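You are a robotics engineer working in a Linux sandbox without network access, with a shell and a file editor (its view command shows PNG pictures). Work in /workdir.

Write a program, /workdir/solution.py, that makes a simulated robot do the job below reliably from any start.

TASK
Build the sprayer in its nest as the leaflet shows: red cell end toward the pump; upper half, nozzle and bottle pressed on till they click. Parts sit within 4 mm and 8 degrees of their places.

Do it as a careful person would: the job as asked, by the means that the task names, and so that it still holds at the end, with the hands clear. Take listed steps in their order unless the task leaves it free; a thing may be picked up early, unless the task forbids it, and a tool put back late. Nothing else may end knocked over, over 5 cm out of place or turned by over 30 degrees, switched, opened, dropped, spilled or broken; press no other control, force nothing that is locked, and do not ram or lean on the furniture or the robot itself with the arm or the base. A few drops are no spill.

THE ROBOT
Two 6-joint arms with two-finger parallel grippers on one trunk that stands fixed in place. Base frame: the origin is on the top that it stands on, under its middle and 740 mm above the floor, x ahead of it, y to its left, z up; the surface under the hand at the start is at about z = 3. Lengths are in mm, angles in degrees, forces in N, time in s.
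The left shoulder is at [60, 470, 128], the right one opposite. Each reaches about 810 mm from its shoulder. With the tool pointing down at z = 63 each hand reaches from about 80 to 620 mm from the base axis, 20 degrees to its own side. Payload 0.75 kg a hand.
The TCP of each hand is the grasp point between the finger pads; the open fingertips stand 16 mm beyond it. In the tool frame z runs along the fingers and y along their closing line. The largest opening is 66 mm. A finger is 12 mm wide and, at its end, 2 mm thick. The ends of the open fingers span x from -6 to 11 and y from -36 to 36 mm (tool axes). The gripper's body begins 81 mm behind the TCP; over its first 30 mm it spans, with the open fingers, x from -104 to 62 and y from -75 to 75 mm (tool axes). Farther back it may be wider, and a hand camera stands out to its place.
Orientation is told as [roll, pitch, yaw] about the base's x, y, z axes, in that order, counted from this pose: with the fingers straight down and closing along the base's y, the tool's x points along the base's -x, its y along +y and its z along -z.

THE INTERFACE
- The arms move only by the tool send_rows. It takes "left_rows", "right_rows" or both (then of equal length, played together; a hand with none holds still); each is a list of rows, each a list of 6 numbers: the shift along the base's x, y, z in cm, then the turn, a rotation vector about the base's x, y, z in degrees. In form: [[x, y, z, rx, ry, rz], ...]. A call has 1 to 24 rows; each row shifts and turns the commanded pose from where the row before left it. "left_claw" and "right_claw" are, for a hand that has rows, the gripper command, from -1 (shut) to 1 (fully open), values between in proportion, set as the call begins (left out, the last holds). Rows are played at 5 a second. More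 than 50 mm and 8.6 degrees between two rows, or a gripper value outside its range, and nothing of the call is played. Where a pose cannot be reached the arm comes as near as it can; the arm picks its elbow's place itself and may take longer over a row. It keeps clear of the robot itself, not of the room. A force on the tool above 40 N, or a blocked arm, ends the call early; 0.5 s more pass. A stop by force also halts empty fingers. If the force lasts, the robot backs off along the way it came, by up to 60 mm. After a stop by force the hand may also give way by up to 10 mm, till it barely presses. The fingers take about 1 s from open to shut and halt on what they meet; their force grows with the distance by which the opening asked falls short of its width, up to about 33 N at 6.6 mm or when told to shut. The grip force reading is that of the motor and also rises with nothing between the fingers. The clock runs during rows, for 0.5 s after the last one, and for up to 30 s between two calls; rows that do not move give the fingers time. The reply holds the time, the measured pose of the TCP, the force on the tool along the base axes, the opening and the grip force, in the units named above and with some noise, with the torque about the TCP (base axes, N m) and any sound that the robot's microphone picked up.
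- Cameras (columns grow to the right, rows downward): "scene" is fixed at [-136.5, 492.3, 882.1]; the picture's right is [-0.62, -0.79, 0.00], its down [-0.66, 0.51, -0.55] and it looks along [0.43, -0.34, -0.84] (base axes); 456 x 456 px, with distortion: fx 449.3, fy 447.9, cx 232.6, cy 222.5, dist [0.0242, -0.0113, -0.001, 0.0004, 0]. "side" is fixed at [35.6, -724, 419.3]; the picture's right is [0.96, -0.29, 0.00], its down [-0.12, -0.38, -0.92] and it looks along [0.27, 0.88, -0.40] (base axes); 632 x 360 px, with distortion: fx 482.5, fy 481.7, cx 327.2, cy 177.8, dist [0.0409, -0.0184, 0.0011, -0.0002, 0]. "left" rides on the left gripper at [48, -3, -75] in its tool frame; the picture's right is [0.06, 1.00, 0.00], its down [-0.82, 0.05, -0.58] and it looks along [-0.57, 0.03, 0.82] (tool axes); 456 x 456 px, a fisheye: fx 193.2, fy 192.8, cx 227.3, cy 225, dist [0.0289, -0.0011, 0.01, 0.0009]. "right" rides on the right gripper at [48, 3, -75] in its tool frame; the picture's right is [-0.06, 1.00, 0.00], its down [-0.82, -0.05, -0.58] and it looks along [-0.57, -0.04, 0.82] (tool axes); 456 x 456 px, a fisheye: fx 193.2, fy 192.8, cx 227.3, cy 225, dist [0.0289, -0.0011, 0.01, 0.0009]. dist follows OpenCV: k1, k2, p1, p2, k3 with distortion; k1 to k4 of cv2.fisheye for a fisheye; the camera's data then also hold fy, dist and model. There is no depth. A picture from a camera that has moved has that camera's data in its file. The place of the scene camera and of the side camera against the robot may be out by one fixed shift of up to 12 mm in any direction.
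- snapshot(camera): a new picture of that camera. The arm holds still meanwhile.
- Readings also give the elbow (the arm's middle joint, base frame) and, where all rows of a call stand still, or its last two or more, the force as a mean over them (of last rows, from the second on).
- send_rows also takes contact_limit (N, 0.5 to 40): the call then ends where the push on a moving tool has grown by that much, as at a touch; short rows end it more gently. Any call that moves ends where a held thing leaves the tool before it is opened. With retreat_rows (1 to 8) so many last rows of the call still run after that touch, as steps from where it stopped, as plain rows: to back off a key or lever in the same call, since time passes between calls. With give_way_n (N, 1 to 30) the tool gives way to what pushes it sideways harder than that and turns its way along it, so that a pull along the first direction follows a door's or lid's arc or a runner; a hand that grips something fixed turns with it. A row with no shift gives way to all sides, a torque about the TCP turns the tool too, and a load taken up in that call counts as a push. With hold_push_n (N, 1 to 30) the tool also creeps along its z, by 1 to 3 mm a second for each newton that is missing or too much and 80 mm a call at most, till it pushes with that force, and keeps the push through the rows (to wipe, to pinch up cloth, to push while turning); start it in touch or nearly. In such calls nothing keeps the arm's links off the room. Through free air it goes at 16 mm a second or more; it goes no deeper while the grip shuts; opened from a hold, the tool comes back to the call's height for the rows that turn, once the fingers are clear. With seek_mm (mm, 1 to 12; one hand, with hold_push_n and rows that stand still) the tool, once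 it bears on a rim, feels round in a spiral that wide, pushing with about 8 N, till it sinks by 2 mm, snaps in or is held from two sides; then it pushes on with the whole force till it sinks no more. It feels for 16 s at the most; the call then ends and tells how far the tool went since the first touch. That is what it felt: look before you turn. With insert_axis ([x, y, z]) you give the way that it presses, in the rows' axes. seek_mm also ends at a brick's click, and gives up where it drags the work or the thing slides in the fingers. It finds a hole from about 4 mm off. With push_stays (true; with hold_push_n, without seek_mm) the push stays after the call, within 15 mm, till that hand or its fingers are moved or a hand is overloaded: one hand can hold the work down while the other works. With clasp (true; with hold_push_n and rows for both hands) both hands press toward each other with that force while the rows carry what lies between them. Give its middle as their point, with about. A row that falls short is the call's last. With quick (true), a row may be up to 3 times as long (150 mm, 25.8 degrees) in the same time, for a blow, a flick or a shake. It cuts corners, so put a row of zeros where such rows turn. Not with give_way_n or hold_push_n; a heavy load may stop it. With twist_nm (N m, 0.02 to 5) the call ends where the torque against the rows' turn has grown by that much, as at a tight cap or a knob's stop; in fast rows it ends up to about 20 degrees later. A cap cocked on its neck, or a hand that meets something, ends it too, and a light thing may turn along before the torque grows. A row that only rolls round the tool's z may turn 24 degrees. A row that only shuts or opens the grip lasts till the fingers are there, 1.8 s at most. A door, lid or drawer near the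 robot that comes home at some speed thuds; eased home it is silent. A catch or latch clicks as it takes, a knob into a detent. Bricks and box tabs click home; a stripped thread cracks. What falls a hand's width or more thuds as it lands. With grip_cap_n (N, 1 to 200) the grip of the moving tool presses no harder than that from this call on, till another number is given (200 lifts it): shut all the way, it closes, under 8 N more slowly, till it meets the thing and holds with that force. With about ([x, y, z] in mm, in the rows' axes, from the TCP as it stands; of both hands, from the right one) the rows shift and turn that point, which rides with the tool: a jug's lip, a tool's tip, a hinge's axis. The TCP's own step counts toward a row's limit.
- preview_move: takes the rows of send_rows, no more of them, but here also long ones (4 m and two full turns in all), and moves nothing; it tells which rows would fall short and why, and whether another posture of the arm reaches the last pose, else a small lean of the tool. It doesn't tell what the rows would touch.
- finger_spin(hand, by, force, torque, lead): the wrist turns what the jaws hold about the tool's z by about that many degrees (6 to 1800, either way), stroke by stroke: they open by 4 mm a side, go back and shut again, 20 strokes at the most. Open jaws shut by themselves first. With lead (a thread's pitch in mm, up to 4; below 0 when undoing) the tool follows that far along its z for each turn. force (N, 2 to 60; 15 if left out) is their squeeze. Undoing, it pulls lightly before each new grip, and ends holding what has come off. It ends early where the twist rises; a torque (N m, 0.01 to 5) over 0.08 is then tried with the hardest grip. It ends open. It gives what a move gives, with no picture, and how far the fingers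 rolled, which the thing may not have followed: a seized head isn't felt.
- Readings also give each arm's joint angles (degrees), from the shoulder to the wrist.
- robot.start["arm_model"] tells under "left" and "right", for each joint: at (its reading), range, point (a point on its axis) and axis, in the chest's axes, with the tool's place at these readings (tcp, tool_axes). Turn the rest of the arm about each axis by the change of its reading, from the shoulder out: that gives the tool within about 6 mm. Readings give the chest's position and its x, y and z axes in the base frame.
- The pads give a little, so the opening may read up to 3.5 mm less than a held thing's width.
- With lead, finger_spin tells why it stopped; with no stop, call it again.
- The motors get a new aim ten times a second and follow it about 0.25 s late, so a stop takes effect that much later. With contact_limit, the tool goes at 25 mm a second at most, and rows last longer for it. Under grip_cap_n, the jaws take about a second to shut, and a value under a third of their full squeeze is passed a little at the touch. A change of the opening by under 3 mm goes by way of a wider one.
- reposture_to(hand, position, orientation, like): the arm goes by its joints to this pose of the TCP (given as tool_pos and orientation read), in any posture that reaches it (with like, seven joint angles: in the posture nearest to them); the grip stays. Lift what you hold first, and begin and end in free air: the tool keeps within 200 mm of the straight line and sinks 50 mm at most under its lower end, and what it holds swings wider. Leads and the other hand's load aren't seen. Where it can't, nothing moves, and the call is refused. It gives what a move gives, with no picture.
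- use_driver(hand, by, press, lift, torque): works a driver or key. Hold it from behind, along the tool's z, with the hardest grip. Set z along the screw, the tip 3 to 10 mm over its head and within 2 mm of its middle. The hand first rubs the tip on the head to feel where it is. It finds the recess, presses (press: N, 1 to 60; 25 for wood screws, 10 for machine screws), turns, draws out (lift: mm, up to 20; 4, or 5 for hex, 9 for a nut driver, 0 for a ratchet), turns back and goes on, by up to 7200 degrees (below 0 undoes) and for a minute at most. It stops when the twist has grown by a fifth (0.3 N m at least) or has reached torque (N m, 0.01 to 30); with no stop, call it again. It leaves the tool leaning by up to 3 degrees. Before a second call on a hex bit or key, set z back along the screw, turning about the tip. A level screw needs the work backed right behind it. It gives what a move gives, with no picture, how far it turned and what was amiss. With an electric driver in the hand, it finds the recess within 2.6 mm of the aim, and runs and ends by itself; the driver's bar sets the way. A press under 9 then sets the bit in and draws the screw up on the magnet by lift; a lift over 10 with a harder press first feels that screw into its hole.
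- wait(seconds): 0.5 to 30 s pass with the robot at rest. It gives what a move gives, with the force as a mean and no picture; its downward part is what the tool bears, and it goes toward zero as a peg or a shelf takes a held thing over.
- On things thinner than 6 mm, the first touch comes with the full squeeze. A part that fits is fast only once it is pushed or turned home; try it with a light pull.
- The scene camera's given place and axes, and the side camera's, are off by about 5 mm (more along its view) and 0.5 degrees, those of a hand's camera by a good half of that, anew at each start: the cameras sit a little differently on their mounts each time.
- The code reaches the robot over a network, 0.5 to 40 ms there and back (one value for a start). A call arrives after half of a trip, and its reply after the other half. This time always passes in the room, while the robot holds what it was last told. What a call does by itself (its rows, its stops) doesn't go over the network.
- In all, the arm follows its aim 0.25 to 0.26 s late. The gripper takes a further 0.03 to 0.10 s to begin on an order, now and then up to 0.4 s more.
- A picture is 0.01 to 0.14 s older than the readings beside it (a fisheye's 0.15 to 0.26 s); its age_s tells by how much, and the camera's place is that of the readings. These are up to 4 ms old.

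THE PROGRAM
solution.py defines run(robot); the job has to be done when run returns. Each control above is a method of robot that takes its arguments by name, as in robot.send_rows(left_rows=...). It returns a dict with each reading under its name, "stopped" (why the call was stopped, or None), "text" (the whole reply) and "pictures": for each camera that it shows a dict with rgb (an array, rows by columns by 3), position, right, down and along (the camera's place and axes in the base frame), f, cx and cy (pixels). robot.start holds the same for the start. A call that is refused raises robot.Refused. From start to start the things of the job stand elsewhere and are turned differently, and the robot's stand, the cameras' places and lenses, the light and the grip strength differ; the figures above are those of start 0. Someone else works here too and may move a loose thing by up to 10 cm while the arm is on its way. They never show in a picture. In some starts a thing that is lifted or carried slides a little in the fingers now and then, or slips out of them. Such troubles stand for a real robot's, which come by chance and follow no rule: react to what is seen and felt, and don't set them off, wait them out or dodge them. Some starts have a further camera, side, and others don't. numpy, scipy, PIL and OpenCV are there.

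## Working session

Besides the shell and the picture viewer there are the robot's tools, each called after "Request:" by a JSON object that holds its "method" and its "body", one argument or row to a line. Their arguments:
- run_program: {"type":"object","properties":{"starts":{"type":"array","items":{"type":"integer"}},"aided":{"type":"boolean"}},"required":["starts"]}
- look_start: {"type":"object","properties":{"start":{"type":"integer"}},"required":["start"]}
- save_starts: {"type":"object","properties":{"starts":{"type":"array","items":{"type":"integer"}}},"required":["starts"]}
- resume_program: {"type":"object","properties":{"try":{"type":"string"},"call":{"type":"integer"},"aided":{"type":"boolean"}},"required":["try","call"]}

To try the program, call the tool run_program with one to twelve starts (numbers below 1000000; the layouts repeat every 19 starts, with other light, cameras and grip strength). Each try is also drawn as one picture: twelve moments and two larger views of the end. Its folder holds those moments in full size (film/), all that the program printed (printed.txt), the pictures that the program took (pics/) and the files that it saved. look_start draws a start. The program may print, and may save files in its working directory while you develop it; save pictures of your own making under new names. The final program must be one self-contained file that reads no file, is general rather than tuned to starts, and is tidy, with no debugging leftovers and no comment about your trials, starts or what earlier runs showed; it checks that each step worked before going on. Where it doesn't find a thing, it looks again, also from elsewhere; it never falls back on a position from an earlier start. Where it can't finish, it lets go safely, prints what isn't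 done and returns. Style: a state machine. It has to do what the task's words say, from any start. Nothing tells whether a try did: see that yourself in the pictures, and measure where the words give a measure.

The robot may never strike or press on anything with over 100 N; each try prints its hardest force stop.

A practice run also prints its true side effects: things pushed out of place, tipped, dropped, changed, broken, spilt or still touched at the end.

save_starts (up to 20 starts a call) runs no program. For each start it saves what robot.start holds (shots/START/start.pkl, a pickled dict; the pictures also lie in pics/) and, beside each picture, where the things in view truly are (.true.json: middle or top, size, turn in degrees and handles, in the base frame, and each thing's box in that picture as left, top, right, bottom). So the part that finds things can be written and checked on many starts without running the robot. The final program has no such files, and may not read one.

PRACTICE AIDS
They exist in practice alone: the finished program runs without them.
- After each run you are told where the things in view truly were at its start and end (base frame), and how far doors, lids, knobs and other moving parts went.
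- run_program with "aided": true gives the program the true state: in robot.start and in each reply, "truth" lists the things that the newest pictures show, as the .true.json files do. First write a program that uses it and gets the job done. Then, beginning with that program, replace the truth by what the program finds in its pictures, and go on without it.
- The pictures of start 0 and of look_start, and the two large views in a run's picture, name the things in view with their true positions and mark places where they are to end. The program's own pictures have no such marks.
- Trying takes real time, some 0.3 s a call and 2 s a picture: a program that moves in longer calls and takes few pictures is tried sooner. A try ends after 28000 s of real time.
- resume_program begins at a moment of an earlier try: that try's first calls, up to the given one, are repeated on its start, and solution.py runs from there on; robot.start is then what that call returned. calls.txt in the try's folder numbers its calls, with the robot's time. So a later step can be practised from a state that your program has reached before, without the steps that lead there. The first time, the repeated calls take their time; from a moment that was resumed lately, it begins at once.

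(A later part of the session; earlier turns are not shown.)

```bash
cd /workdir; f(){ sed 's/  */ /g' | cut -c1-${1:-120}; }; echo == 19; awk '/STATE fetch switch/{f=1} f' runs/040_start19/dbg.txt | grep -v "settle" | head -42 | f; echo == 29; grep -B14 -m1 "SETBACK row" runs/040_start29/dbg.txt | f
```

```text
== 19
STATE fetch switch panel call 227
 plan switch panel 4.7 right (0, 0, 6.5) 5 lean 30
 look 229 r nest 0.93/0.54 lower half 0.45/0.26 switch panel 0.82/1.00
 widened switch panel (0.6607142857142857, 1.0)
 look 231 r nest 0.94/0.46 lower half 0.36/0.24 switch panel 0.86/1.00
 gripped switch panel 53.7 [-0.7 -1. -0.8 0.1 -0.1 -0.1]
 look 237 r nest 0.95/0.47 lower half 0.40/0.32 switch panel 0.90/0.86
STATE slot switch panel call 237
 look 239 r nest 0.97/0.23 lower half 0.91/0.30 switch panel 0.81/0.86
 look 242 r nest 1.00/0.22 lower half 0.85/0.40 switch panel 0.86/0.89
 touch -0.1 F 5.5 8.7 lag 1.7
 look 248 r nest 0.98/0.23 lower half 0.88/0.26 switch panel 0.81/0.86
 touch 11.5 F 0.6 6.45 lag 1.3
 look 260 r nest 0.95/0.22 lower half 0.91/0.22 switch panel 0.68/0.50
 felt -6.30
 offset switch panel [-0. 3.9 0.5 -1. -0.2 -0.1] T [342, 125, 29] 0 78 [12, 47]
 look 262 r nest 0.97/0.23 lower half 0.86/0.28 switch panel 0.58/0.86
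 touch 2.3 F -0.8 8.14 lag 1.7
 look 269 r nest 1.00/0.23 lower half 0.85/0.25 switch panel 0.54/0.86
 felt 1.66
 offset switch panel [-0.3 1. 8.4 1. 0.2 0.1] T [342, 121, 38] 0 76 [20, 55]
 look 271 r nest 0.98/0.23 lower half 0.83/0.37 switch panel 0.60/0.86
 touch 0.7 F 1.1 4.34 lag 1.7
 look 284 r nest 1.00/0.23 lower half 0.89/0.28 switch panel 0.58/0.86
 felt 1.76
 offset switch panel [-0.2 0.3 8.5 -0. -0.2 -0.1] T [342, 119, 38] 0 72 [21, 55]
 look 286 r nest 0.97/0.23 lower half 0.79/0.38 switch panel 0.51/0.85
 touch 3.4 F -2.0 2.53 lag 1.7
 look 296 r nest 1.00/0.24 lower half 0.84/0.32 switch panel 0.53/0.85
 felt 2.16
 offset switch panel [-0.1 -1. 9. 0.5 -0. 0.3] T [342, 117, 39] 0 72 [21, 56]
 look 298 r nest 0.98/0.24 lower half 0.79/0.35 switch panel 0.53/0.85
 touch 2.9 F 1.0 6.12 lag 1.4
 look 312 r nest 1.00/0.23 lower half 0.91/0.28 switch panel 0.55/0.85
 felt 1.57
 offset switch panel [ 0.1 0.8 8.5 -0.2 -0.6 -0.2] T [342, 119, 38] 0 71 [21, 55]
SETBACK the switch panel does not go down into its groove
STATE recover switch panel call 312
STATE slot switch panel call 316
 look 318 r nest 0.97/0.27 lower half 0.80/0.34 switch panel 0.43/0.89
SETBACK the switch panel does not lie in the fingers as it should
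STATE recover switch panel call 318
== 29
 offset pump [ 2.4 0.5 -0.4 -0. -0.7 0.7] T [342, -26, 28] -90 0 [16, 40]
 offset collar [ 0.5 -0.2 -0.1 -0. -0.2 0.7] T [315, -79, 28] -90 90 [14, 42]
 offset muzzle plate [ 0.2 0.2 -0.3 0. 0.2 0.2] T [341, -120, 28] 0 90 [11, 45]
 offset switch panel [ 0.2 -0.1 0.2 0. 0.1 -0.6] T [342, 72, 28] -1 89 [11, 45]
STATE choose upper half call 380
STATE fetch upper half call 380
 plan upper half 0.1 left (-66, 74.29599999999999, 7) 9 lean 0
 look 384 l nest 0.25/0.07 upper half 0.88/0.70
 look 386 l upper half 0.93/0.53
 settle 1 [ 0.6 -0.3 2.4 0.3 -0.4 -0. ]
 settle 3 [ 0.5 -0.4 1. -0.1 -0.2 0.5]
 gripped upper half 34.1 [-0.4 -0.2 -0.1 -0.1 -0.5 -0.5]
 look 395 l nest 0.18/0.08 upper half 0.86/0.39
STATE lay upper half call 395
SETBACK row 1 steps farther than a row can; nothing moved
```

```bash
cd /workdir; f(){ sed 's/  */ /g' | cut -c1-${1:-120}; }; echo == 28; grep -v "settle\|guess" runs/040_start28/dbg.txt | awk '/STATE fetch lower|STATE move_aside lower/{f=1} f' | head -48 | f 200
```

```text
== 28
STATE fetch lower half call 65
 plan lower half 3.0 left (-84, 13.7, -6.5) 10 lean 2
 look 70 l nest 1.00/0.07 lower half 0.78/0.61
 look 72 l lower half 0.80/0.60
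 gripped lower half 14.0 [-0.2 0. 1.5 -0.6 -0.3 0.4]
 look 82 l nest 1.00/0.12 lower half 0.33/0.44
SETBACK the lower half does not lie in the fingers as it should
STATE recover lower half call 82
STATE lay lower half call 84
 look 86 l nest 0.50/0.13 lower half 0.30/0.41
SETBACK the lower half does not lie in the fingers as it should
STATE recover lower half call 86
STATE lay lower half call 88
 look 90 l nest 0.44/0.13 lower half 0.36/0.43
SETBACK the lower half does not lie in the fingers as it should
STATE recover lower half call 90
STATE park lower half call 92
 look 95 l lower half 0.26/0.43
 touch 1.3 F 14.7 19.28 lag 1.5
STATE choose lower half call 104
STATE find cell call 104
 look 106 l nest 0.92/0.58
STATE choose cell call 106
STATE find pump call 106
 look 110 r nest 0.60/0.40
STATE choose pump call 110
STATE fetch lower half call 110
 plan lower half 0.1 left (-66, 74.29599999999999, -6.5) 9 lean 2
 look 114 l lower half 0.40/0.66
SETBACK the lower half is not where it was
STATE recover lower half call 114
STATE choose lower half call 116
STATE find lower half call 116
 look 118 l nest 0.94/0.13
 look 120 l 
 look 122 l nest 0.70/0.33
 look 124 l 
 look 126 l nest 0.67/0.81
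 look 128 l nest 0.63/0.66
 look 130 l nest 0.86/0.11
 look 132 l nest 0.93/0.68
 look 134 l nest 0.76/0.54
 look 136 l nest 0.66/0.27
 look 140 r nest 0.96/0.52
 CRAMPED WAY 78.11100022890017 22.5235441645546
CUT right None ["right hand out of reach, approached as far as the arm can: row 8 (row 8: the arm would meet the robot's body; short by 12.0 mm and 3.0 degrees)"]
SETBACK the right arm was stopped: out of reach
STATE recover lower half call 142
```

```bash
cd /workdir; wc -l src/*.py; cat src/a_*.py src/b_*.py
```

```text
  128 src/a_geom.py
   82 src/b_shapes.py
  254 src/c_vision.py
  232 src/d_arm.py
  111 src/e_parts.py
  360 src/f_cell.py
  477 src/g_job.py
 1644 total
import math

import cv2
import numpy as np
from scipy.spatial import ConvexHull
from scipy.spatial.transform import Rotation

RAD = math.pi / 180
DOWN = np.diag([-1.0, 1.0, -1.0, 1.0])


# ---------------------------------------------------------------- geometry (mm, degrees)

def frame(place=(0, 0, 0), turn=(0, 0, 0)):
    """A pose from a place and a rotation vector."""
    pose = np.eye(4)
    pose[:3, :3] = cv2.Rodrigues(np.asarray(turn, float) * RAD)[0]
    pose[:3, 3] = place
    return pose


def spin(x=0.0, y=0.0, z=0.0):
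    return frame(turn=(x, y, z))


def inv(pose):
    back = np.eye(4)
    back[:3, :3] = pose[:3, :3].T
    back[:3, 3] = -pose[:3, :3].T @ pose[:3, 3]
    return back


def carry(pose, points):
    return np.asarray(points, float) @ pose[:3, :3].T + pose[:3, 3]


def gap(to, start):
    """Shift and rotation vector, in the base axes, that lead from one pose to another."""
    turn = Rotation.from_matrix(to[:3, :3] @ start[:3, :3].T).as_rotvec() / RAD
    return np.r_[to[:3, 3] - start[:3, 3], turn]


def moved(pose, step):
    """The pose shifted and, given six numbers, also turned about itself, in the base axes."""
    new = pose.copy()
    new[:3, 3] += step[:3]
    if len(step) > 3:
        new[:3, :3] = frame(turn=step[3:])[:3, :3] @ pose[:3, :3]
    return new


def raised(pose, height):
    return moved(pose, (0, 0, height))


def norm(vectors):
    return np.linalg.norm(vectors, axis=-1)


def unit(vectors):
    return vectors / np.maximum(norm(vectors), 1e-9)[..., None]


def heading(pose):
    return math.atan2(pose[1, 0], pose[0, 0]) / RAD


def box(x0, x1, y0, y1, z0, z1):
    return np.array([[x, y, z] for x in (x0, x1) for y in (y0, y1) for z in (z0, z1)], float)


def lathe(axis, *rings, centre=(0, 0, 0)):
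    """A round body about the x (0) or y (1) axis, from (station, radius) pairs."""
    angle = np.arange(24) * 15 * RAD
    points = np.vstack([np.c_[np.full(24, at), r * np.cos(angle), r * np.sin(angle)] for at, r in rings])
    return (points[:, [1, 0, 2]] if axis else points) + centre


class Shape:
    """A body made of convex solids, each with the tint that sets it off from its background."""

    def __init__(self, *solids):
        self.solids, self.tints = solids, np.array([tint for tint, _ in solids])
        self.points = np.vstack([points for _, points in solids])
        planes, edges, first, count = [], [], [0], 0
        for number, (_, points) in enumerate(solids):
            hull = ConvexHull(points)
            _, kept, face = np.unique(hull.equations.round(5), axis=0, return_index=True, return_inverse=True)
            face = face.ravel() + first[-1]
            for i, (corners, beside) in enumerate(zip(hull.simplices + count, hull.neighbors)):
                edges += [(corners[k - 1], corners[k - 2], face[i], face[j], number)
                          for k, j in enumerate(beside) if face[i] < face[j]]
            planes.append(hull.equations[kept])
            first.append(first[-1] + len(kept))
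            count += len(points)
        self.planes, self.edges, self.first = np.vstack(planes), np.array(edges), first[:-1]

    def outline(self, eye, spacing):
        """Points spread over the solids' outlines as seen from the eye, their outward directions and solids."""
        facing = self.planes[:, :3] @ eye + self.planes[:, 3] > 0
        edges = self.edges[(facing[self.edges[:, 2]] != facing[self.edges[:, 3]]) & (self.tints[self.edges[:, 4]] != '')]
        a, b = self.points[edges[:, 0]], self.points[edges[:, 1]]
        length = norm(unit(b - eye) - unit(a - eye))
        reach = np.r_[0, np.cumsum(length)]
        along = np.arange(spacing / 2, reach[-1], spacing)
        i = np.searchsorted(reach, along) - 1
        share = (along - reach[i]) / length[i]
        points = a[i] + (b[i] - a[i]) * share[:, None]
        out = unit(np.cross(b[i] - a[i], points - eye))
        bulge = self.planes[edges[i, 2], :3] + self.planes[edges[i, 3], :3]
        return points, out * np.sign((out * bulge).sum(1))[:, None], edges[i, 4]

    def pierced(self, eye, points, margin=0.0):
        """Where the ray to each point enters each solid, as a share of its length; inf where it misses."""
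        rate = (points - eye) @ self.planes[:, :3].T
        at = (margin - self.planes[:, 3] - self.planes[:, :3] @ eye) / np.where(np.abs(rate) < 1e-9, 1e-9, rate)
        enter = np.maximum.reduceat(np.where(rate <= -1e-9, at, 0), self.first, axis=1)
        leave = np.minimum.reduceat(np.where(rate > -1e-9, at, np.inf), self.first, axis=1)
        return np.where(enter < leave, enter, np.inf)

    def from_above(self, pose, count=90):
        """The outline of the body in this pose as it shows from straight above: points, outward directions, tints."""
        eye = carry(inv(pose), pose[:3, 3] + [0, 0, 3000])
        points, out, solids = self.outline(eye, np.ptp(self.points, axis=0).max() / 3000 / 40)
        tints, depth = self.tints[solids], self.pierced(eye, points + out)
        shows = np.flatnonzero(~(((tints[:, None] == self.tints) & np.isfinite(depth)) | (depth < 1)).any(1))
        shows = shows[np.linspace(0, len(shows) - 1, min(count, len(shows))).astype(int)]
        return carry(pose, points[shows]), out[shows] @ pose[:3, :3].T, tints[shows]


# ---------------------------------------------------------------- shapes of the things, in their own frames

def finger_shape(opening):
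    """Both fingers in the tool frame: a wedge at the end of each, and an envelope of the rest."""
    tip = [[-1.7, 0.1, 15.4], [7.7, 0.1, 15.4], [-1.7, 2.6, 15.4], [7.7, 2.6, 15.4],
           [-20, 5.2, -35], [15, 5.2, -35], [-20, 24.3, -35], [17.8, 24.3, -35]]
    root = [[-9, 7.5, 0], [10.6, 7.5, 0], [-21, 4, -33], [-32, 4, -70], [25, 4, -70], [-32, 42, -70], [25, 42, -70],
            [18, 28, -33]]
    return Shape(*[(tint, (np.array(points) + [0, opening / 2, 0]) * [1, side, 1]) for side in (-1, 1)
                   for tint, points in (('dark', tip), ('', root), ('', box(-30, 19, 22, 90, -80, -35)))])


def slab(length, width, height, centre=(0, 0, 0)):
    """A grey plate; the skirt leaves out its lower edges, which lie in shade."""
    x, y = length / 2, width / 2
    return [('grey', box(-x, x, -y, y, 0, height) + centre), ('', box(-x - 2, x + 2, -y - 2, y + 2, 0, 1) + centre)]


def post(x, y, angle):
    """One of the nest's chamfered posts, by the middle of its inner face and the way that it stands off."""
    profile = [(0, 8), (7.1, 8), (7.1, 25.8), (3, 25.8), (0, 22.8)]
    return 'dark', carry(frame((x, y, 0), (0, 0, angle)), [[out, side, z] for out, z in profile for side in (-5.6, 5.6)])


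def oval(angles, width, height, power):
    """Points (x, z) on a rounded oval."""
    wave = np.c_[np.cos(angles * RAD), np.sin(angles * RAD)]
    return np.sign(wave) * np.abs(wave) ** (2 / power) * [width, height]


def trough(outer, inner, y0, y1):
    """A thin wall between two (x, z) curves, drawn out along y, as convex strips."""
    return [np.array([[x, y, z] for x, z in np.r_[outer[i:i + 2], inner[i:i + 2]] for y in (y0, y1)])
            for i in range(len(outer) - 1)]


def housing(side, depth, power, profile, *extras):
    """A housing half, below (-1) or above (1) the parting plane: barrel along y, handle toward -x."""
    angles = np.linspace(0, 180, 11)
    solids = trough(oval(angles, 31, depth, power), oval(angles, 28.5, depth - 2.5, power), -99.8, 99.8)
    angles = np.linspace(0, 180, 7)
    solids += [carry(frame((0, -58.2, 0), (0, 0, 90)), strip)
               for strip in trough(oval(angles, 14, 14, 2), oval(angles, 13, 13, 2), 26, 34.5)]
    outer = np.array([(-30, 88.8), (-85.5, 92.4), (-143.6, 96.4), (-149.4, 95), (-149.8, 31.4), (-145, 20.2),
                      (-136.4, 11.6), (-123.4, 8.1), (-75, 5.1), (-30, 2.2)])
    inner = np.array([(-30, 53), (-61.4, 56.4), (-121, 59.2), (-131.5, 55.5), (-135.2, 39.5), (-131.1, 30.4),
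                      (-124, 24), (-110.8, 22), (-75, 20.4), (-30, 18.6)])
    across = unit(outer - inner)
    for i in range(len(outer) - 1):
        solids.append(np.array([[*point, z] for inset, z in profile for k in (i, i + 1)
                                for point in (outer[k] - inset * across[k], inner[k] + inset * across[k])]))
    solids.append(np.array([[x, y, z] for inset, z in profile for x in (-30, inset - 43) for y in (10, 70)]))
    for y, fillet in ((54, -6), (19.2, 7.4)):
        solids.append(np.array([[*point, z] for point in ((-43, y), (-43 - abs(fillet), y), (-43, y + fillet))
                                for _, z in profile[:2]]))
    return Shape(*[('shell', solid * [1, 1, side]) for solid in solids + list(extras)])


def end_plate(half_thickness):
    rim = oval(np.arange(28) * 360 / 28, 28.1, 16.8, 2.46)
    return 'white', np.array([[x, y, z] for x, z in rim for y in (-half_thickness, half_thickness)])


NEST_AND_TRAY = Shape(*slab(220.4, 240.2, 8), *slab(269.1, 179.3, 6, (20, -245.6, 0)),
                      ('dark', box(-85.6, 8, 64.4, 88, 8, 13.4)), ('dark', box(-66.4, 7.7, 9.3, 15.9, 8, 13.4)),
                      post(90.6, 89.3, 0), post(90.4, -82.1, 0), post(25.8, -86.2, 180),
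                      post(-5.9, 2.3, -90), post(-79.9, 98.2, 90), post(-93.2, 59.9, 180))
LOWER = housing(-1, 17.9, 2.5, [(-0.2, 0), (0.1, 1), (5, 13.5)], box(29, 32.6, -11.7, 79.6, 0, 3.4))
UPPER = housing(1, 18.9, 2.74, [(0.2, 0), (0.4, 10.7), (1.5, 12.6)])
CLOSED = Shape(*LOWER.solids, *[(tint, points + [0, 0, 0.8]) for tint, points in UPPER.solids])
CELL = Shape(('cell', lathe(0, (-24.3, 7), (24.3, 7))))
PUMP = Shape(('any', lathe(0, (-30, 11.4), (-29, 12.2), (1, 12.2))), ('white', lathe(0, (1, 12.5), (28.5, 12.5), (29.5, 11.5))),
             ('dark', lathe(0, (20, 12.6), (22, 12.6))))
COLLAR = Shape(('white', lathe(0, (-11.3, 12.2), (11.3, 12.2))), ('white', lathe(0, (-11.3, 13.2), (-8.3, 13.2))),
               ('white', lathe(0, (8.3, 13.2), (11.3, 13.2))))
MUZZLE = Shape(end_plate(2.4), ('white', lathe(1, (-2.4, 3.9), (-9.7, 3.9), (-10.7, 2.9))))
PANEL = Shape(end_plate(3.0))
NOZZLE = Shape(('blue', lathe(1, (10, 8.45), (-6.7, 8.45), (-9.8, 5.6), (-10.1, 1.5))))
BOTTLE = Shape(('pale', lathe(0, (-54.5, 16), (-51, 18), (18.8, 18), (30.4, 9.4))),
               ('pale', lathe(0, (30.4, 9.4), (52.3, 9.4), (53.8, 8.2))))
```

```bash
cd /workdir; cat src/c_*.py
```

```text
# ---------------------------------------------------------------- pictures and what they tell

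class View:
    """One picture of a hand's fisheye camera."""

    def __init__(self, picture):
        self.rgb = cv2.GaussianBlur(picture['rgb'].astype(np.float32), (0, 0), 0.5)
        self.focal = np.array([picture['f'], picture['fy']])
        self.centre = np.array([picture['cx'], picture['cy']])
        self.dist = np.array(picture['dist'])
        u, _, v = np.linalg.svd(np.array([picture['right'], picture['down'], picture['along']]).T)
        self.told = frame(picture['position'])
        self.told[:3, :3] = u @ v
        self.pose = self.told
        red, green, blue = cv2.split(self.rgb + 8)
        cool = 2 * (blue - red) / (blue + red)
        self.tints = {'dark': -np.log(red + green + blue + 70), 'white': blue / 128, 'shell': blue / 128,
                      'grey': cool, 'blue': cool, 'pale': blue / 128 + 3 * cool, 'cream': red / 128 - 2 * cool,
                      'cell': 2 * (red + blue - 2 * green) / (red + blue + 2 * green),
                      'any': cv2.merge([green / 128, cool * 2])}

    def pixels(self, points):
        local = carry(inv(self.pose), points)
        off = np.maximum(norm(local[..., :2]), 1e-9)
        angle = np.arctan2(off, local[..., 2])
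        bent = angle * np.polyval(np.r_[self.dist[::-1], 1], angle ** 2)
        return self.centre + self.focal * local[..., :2] * (bent / off)[..., None]

    def covers(self, pixels):
        """Whether pixels lie in the lens's circle and above the gripper's body."""
        return (norm(pixels - self.centre) < 1.1 * self.focal[0]) & (pixels[..., 1] < self.centre[1] + 0.6 * self.focal[1])

    def edges(self, pixels, normals, tints, span):
        """How far along each normal the nearest clear fall of its tint lies; nan where there is none."""
        steps = np.arange(-span - 1, span + 1.01, 0.5)
        found = np.full(len(pixels), np.nan)
        for tint in set(tints):
            i = np.flatnonzero(tints == tint)
            line = pixels[i, None] + normals[i, None] * steps[None, :, None]
            side = normals[i, None, ::-1] * [1, -1]
            level = sum(cv2.remap(self.tints[tint], (line + k * side).astype(np.float32), None, cv2.INTER_LINEAR)
                        for k in (-1, 0, 1)) / 3
            fall = level[:, :-2] - level[:, 2:]
            fall = (norm(fall) if tint == 'any' else fall) * self.covers(line[:, 1:-1])
            peak = (fall[:, 1:-1] >= fall[:, :-2]) & (fall[:, 1:-1] >= fall[:, 2:])
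            merit = np.where(peak, fall[:, 1:-1], 0) * np.exp(-0.5 * (steps[2:-2] / (0.8 * span)) ** 2)
            row, j = np.arange(len(i)), merit.argmax(1)
            a, b, c = fall[row, j], fall[row, j + 1], fall[row, j + 2]
            fine = np.clip(0.5 * (a - c) / np.minimum(a - 2 * b + c, -1e-9), -0.5, 0.5)
            found[i] = np.where(merit[row, j] > 0.04, steps[j + 2] + 0.5 * fine, np.nan)
        return found

    def sample(self, tint, points, blocked):
        """A tint at rows of points in space; nan where the picture does not show them."""
        pixels = self.pixels(points).astype(np.float32)
        shows = self.covers(pixels) & ~blocked(points.reshape(-1, 3)).reshape(points.shape[:2])
        return np.where(shows, cv2.remap(self.tints[tint], pixels, None, cv2.INTER_LINEAR), np.nan)

    def slopes(self, tint, ground):
        """For sixteen headings, how clearly a tint falls that way at each point of a level grid."""
        pixels = self.pixels(ground).astype(np.float32)
        headings = np.arange(16) * math.pi / 8
        fall = np.zeros((16, *ground.shape[:2]), np.float32)
        for plane in cv2.split(self.tints[tint]):
            plane = cv2.GaussianBlur(plane, (0, 0), 0.8)
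            steep = np.hypot(*[cv2.Sobel(plane, -1, *order) for order in ((1, 0), (0, 1))]) / 8
            steep, level = [cv2.remap(image, pixels, None, cv2.INTER_LINEAR) for image in (steep, plane)]
            bearing = np.arctan2(-cv2.Sobel(level, -1, 1, 0), -cv2.Sobel(level, -1, 0, 1))
            agree = np.cos(bearing - headings[:, None, None].astype(np.float32))
            agree = np.abs(agree) if tint == 'any' else np.maximum(agree, 0)
            fall = np.maximum(fall, agree ** 8 * np.clip(steep / 0.04 - 0.2, 0, 1))
        return np.array([cv2.dilate(image, np.ones((3, 3))) for image in fall * self.covers(pixels)])

    def spot(self, shape, rest, blocked, turns=None, count=6):
        """The poses, with their merits, at which the outline of a body lying like `rest` best matches the picture."""
        points, out, tints = shape.from_above(rest)
        middle = points.mean(0)
        radius = norm(points[:, :2] - middle[:2]).max()
        step = float(np.clip(radius / 22, 1.2, 3))
        cells = int(min(1.25 * self.pose[2, 3] + radius / 2, 200 * step) / step)
        x, y = np.meshgrid(*[self.pose[axis, 3] + np.arange(-cells, cells + 1) * step for axis in (0, 1)], indexing='ij')
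        ground = np.dstack([x, y, 0 * x + middle[2]])
        coarse = ground[::4, ::4]
        hidden = blocked(coarse.reshape(-1, 3)).reshape(coarse.shape[:2]) | ~self.covers(self.pixels(coarse))
        hidden = np.kron(hidden, np.ones((4, 4), bool))[:len(x), :len(x)]
        pad = int(radius / step) + 2
        falls = {tint: np.pad(np.where(hidden, np.float32(0.2), self.slopes(tint, ground)), ((0, 0), (pad, pad), (pad, pad)),
                              constant_values=0.2) for tint in set(tints)}
        best, turned = np.zeros(x.shape, np.float32), np.zeros(x.shape)
        for turn in np.arange(*(turns or (0, 360)), min(2 * step / radius / RAD, 8)):
            swing = spin(z=turn)
            offsets = (carry(swing, points - middle)[:, :2] / step).round().astype(int) + pad
            sectors = ((np.arctan2(out[:, 1], out[:, 0]) / RAD + turn) / 22.5).round().astype(int) % 16
            merit = np.zeros(x.shape, np.float32)
            for (i, j), sector, tint in zip(offsets, sectors, tints):
                merit += falls[tint][sector, i:i + len(x), j:j + len(x)]
            turned[merit > best], best = turn, np.maximum(merit, best)
        found = []
        for _ in range(count):
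            i, j = np.unravel_index(cv2.GaussianBlur(best, (0, 0), 0.6).argmax(), best.shape)
            found.append((float(best[i, j]) / len(points), frame(ground[i, j], (0, 0, turned[i, j])) @ frame(-middle) @ rest))
            best[norm(ground - ground[i, j]) < 0.4 * radius] = 0
        return found


class Thing:
    """A body with its believed pose: in the base frame, or in the tool frame of the arm that holds it."""

    def __init__(self, name, shape, world):
        self.name, self.shape = name, shape
        self.own, self.holder, self.known = np.eye(4), None, False
        self.freedom, self.bed, self.least = np.ones(6), None, 0.0
        self.slot = world.enlist(np.ones(6))

    @property
    def pose(self):
        return self.holder.pose() @ self.own if self.holder else self.own

    def state(self):
        return self.own

    def restore(self, state, change):
        self.own = state @ frame(change[:3], change[3:])


class World:
    """One Kalman filter over the poses of all things and the errors of both arms' readings."""

    def __init__(self):
        self.cov = np.zeros((0, 0))
        self.things, self.arms, self.clicks = [], [], 0

    def enlist(self, doubt):
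        start = len(self.cov)
        self.cov = np.pad(self.cov, (0, len(doubt)))
        slot = np.arange(start, len(self.cov))
        self.cov[slot, slot] = np.square(doubt)
        return slot

    def add(self, name, shape):
        self.things.append(Thing(name, shape, self))
        return self.things[-1]

    def suppose(self, thing, pose, doubt, holder=None):
        """Believe a new pose, with this doubt along and about the thing's own axes."""
        thing.own, thing.holder, thing.known = pose, holder, True
        self.cov[thing.slot] = self.cov[:, thing.slot] = 0
        self.loosen(thing, doubt)

    def loosen(self, thing, doubt):
        self.cov[thing.slot, thing.slot] += np.square(doubt * thing.freedom)

    def doubt(self, thing):
        return np.sqrt(self.cov[thing.slot, thing.slot])

    def outline(self, view, thing, poses):
        """The points of a thing's outline that should show as edges, with their outward directions and tints.

        Also gives what share of the whole outline they are.
        """
        eye, pose = view.pose[:3, 3], poses[thing]
        size = np.ptp(thing.shape.points, axis=0).max() / norm(carry(pose, thing.shape.points.mean(0)) - eye)
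        points, out, solids = thing.shape.outline(carry(inv(pose), eye), np.clip(size / 25, 0.008, 0.03))
        points, out, tints = carry(pose, points), out @ pose[:3, :3].T, thing.shape.tints[solids]
        probes, cues = points + out * 0.006 * norm(points - eye)[:, None], tints.astype(object)

        def shown(other, among):
            back, margin = inv(poses[other]), 1.2 if other is not thing and other.holder else 0.0
            depth = other.shape.pierced(carry(back, eye), carry(back, probes[among]), margin)
            alike = (tints[among, None] == other.shape.tints) & np.isfinite(depth)
            on_grey = np.isfinite(depth.min(1)) & (other.shape.tints[depth.argmin(1)] == 'grey')
            cues[among[on_grey & (tints[among] == 'shell')]] = 'cream'
            return among[~(alike | (depth < 1)).any(1)]
        whole = shown(thing, np.arange(len(points)))
        shows = whole[view.covers(view.pixels(points[whole]))]
        for other in poses:
            if other is not thing and other is not thing.bed:
                shows = shown(other, shows)
        return (points[shows], out[shows], cues[shows]), len(shows) / max(len(whole), 1)

    def equations(self, view, arm, thing, sample, span, hint=None):
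        """Misfits of a thing's outline in pixels, and how they change with each of the filter's unknowns."""
        points, out, tints = sample
        pixels = view.pixels(points)
        slope = np.stack([view.pixels(points + 0.1 * axis) - pixels for axis in np.eye(3)], 1) / 0.1
        run = np.einsum('ni,nij->nj', np.cross(out, unit(points - view.pose[:3, 3])), slope)
        normals = unit(run[:, ::-1] * [1, -1])
        normals *= np.sign(np.einsum('ni,nij,nj->n', out, slope, normals))[:, None]
        if hint is None:
            misfit = view.edges(pixels, normals, tints, span)
        else:
            misfit = ((view.pixels(carry(view.pose @ hint @ inv(thing.pose), points)) - pixels) * normals).sum(1)
        pull = np.einsum('nij,nj->ni', slope, normals)
        rows = np.zeros((len(points), len(self.cov)))
        pose = thing.pose
        rows[:, thing.slot] = np.c_[pull @ pose[:3, :3], np.cross(points - pose[:3, 3], pull) @ pose[:3, :3] * RAD]
        for mover, sign in ((arm, -1), (thing.holder, 1)):
            if mover and thing.holder is not arm:
                rows[:, mover.slot] = sign * np.c_[pull, np.cross(points - mover.pose()[:3, 3], pull) * RAD] @ mover.error_map()
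        return misfit, rows, pixels

    def fit(self, view, arm, things, hints=None):
        """Fit the things' outlines to a picture. Gives for each the share of its visible outline that was
        found, and the share that is visible. Hints are rough poses in the camera's frame to start from.
        """
        owners = self.things + self.arms
        states = [owner.state() for owner in owners]
        change, size = np.zeros(len(self.cov)), len(self.cov)
        scores, info = {}, np.zeros((size, size))
        spans = {}
        for shrink in (8,) * 2 * bool(hints) + (1, 1, 0.7, 0.5, 0.35, 0.25, 0.15, 0, 0):
            view.pose = arm.pose() @ arm.mount
            poses = {thing: thing.pose for thing in self.things if thing.known}
            info, pull = np.zeros((size, size)), np.zeros(size)
            view.marks = []  #DEV
            for thing in things:
                sample, visible = self.outline(view, thing, poses)
                if len(sample[0]) < 8 or visible < thing.least:
                    scores[thing] = (0.0, 0.0)
                    continue
                if thing not in spans:
                    rows = self.equations(view, arm, thing, sample, 2)[1]
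                    spans[thing] = min(2.5 * np.sqrt(((rows @ self.cov) * rows).sum(1).mean()), 14)
                span = 2 + shrink * spans[thing]
                misfit, rows, pixels = self.equations(view, arm, thing, sample, span, hints[thing] if shrink > 1 else None)
                view.marks.append((pixels, misfit))  #DEV
                scores[thing] = (float(np.mean(np.abs(misfit) < 1)), visible)
                spread, misfit = span / 4, np.nan_to_num(misfit, nan=1e3)
                weight = (1 + (misfit / spread) ** 2) ** -1.5 / min(spread, 4) ** 2 * min(0.3, 30 / len(misfit))
                info += rows.T @ (rows * weight[:, None])
                pull += rows.T @ (weight * misfit)
            change = self.cov @ np.linalg.solve(np.eye(size) + info @ self.cov, pull + info @ change)
            for owner, state in zip(owners, states):
                owner.restore(state, change[owner.slot])
        cov = np.linalg.solve(np.eye(size) + self.cov @ info, self.cov)
        self.cov = (cov + cov.T) / 2
        view.pose = arm.pose() @ arm.mount
        return scores

    def listen(self, reply):
        """Keep count of the latches that are engaged."""
        heard = str(reply.get('heard'))
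        self.clicks += heard.count('snap') - heard.count('pop')
        if reply.get('heard'): dbg('   HEARD', heard, self.clicks)  #DEV

    def memo(self):
        return self.cov.copy(), [owner.state() for owner in self.things + self.arms]

    def recall(self, memo):
        self.cov = memo[0].copy()
        for owner, state in zip(self.things + self.arms, memo[1]):
            owner.restore(state, np.zeros(len(owner.slot)))
```

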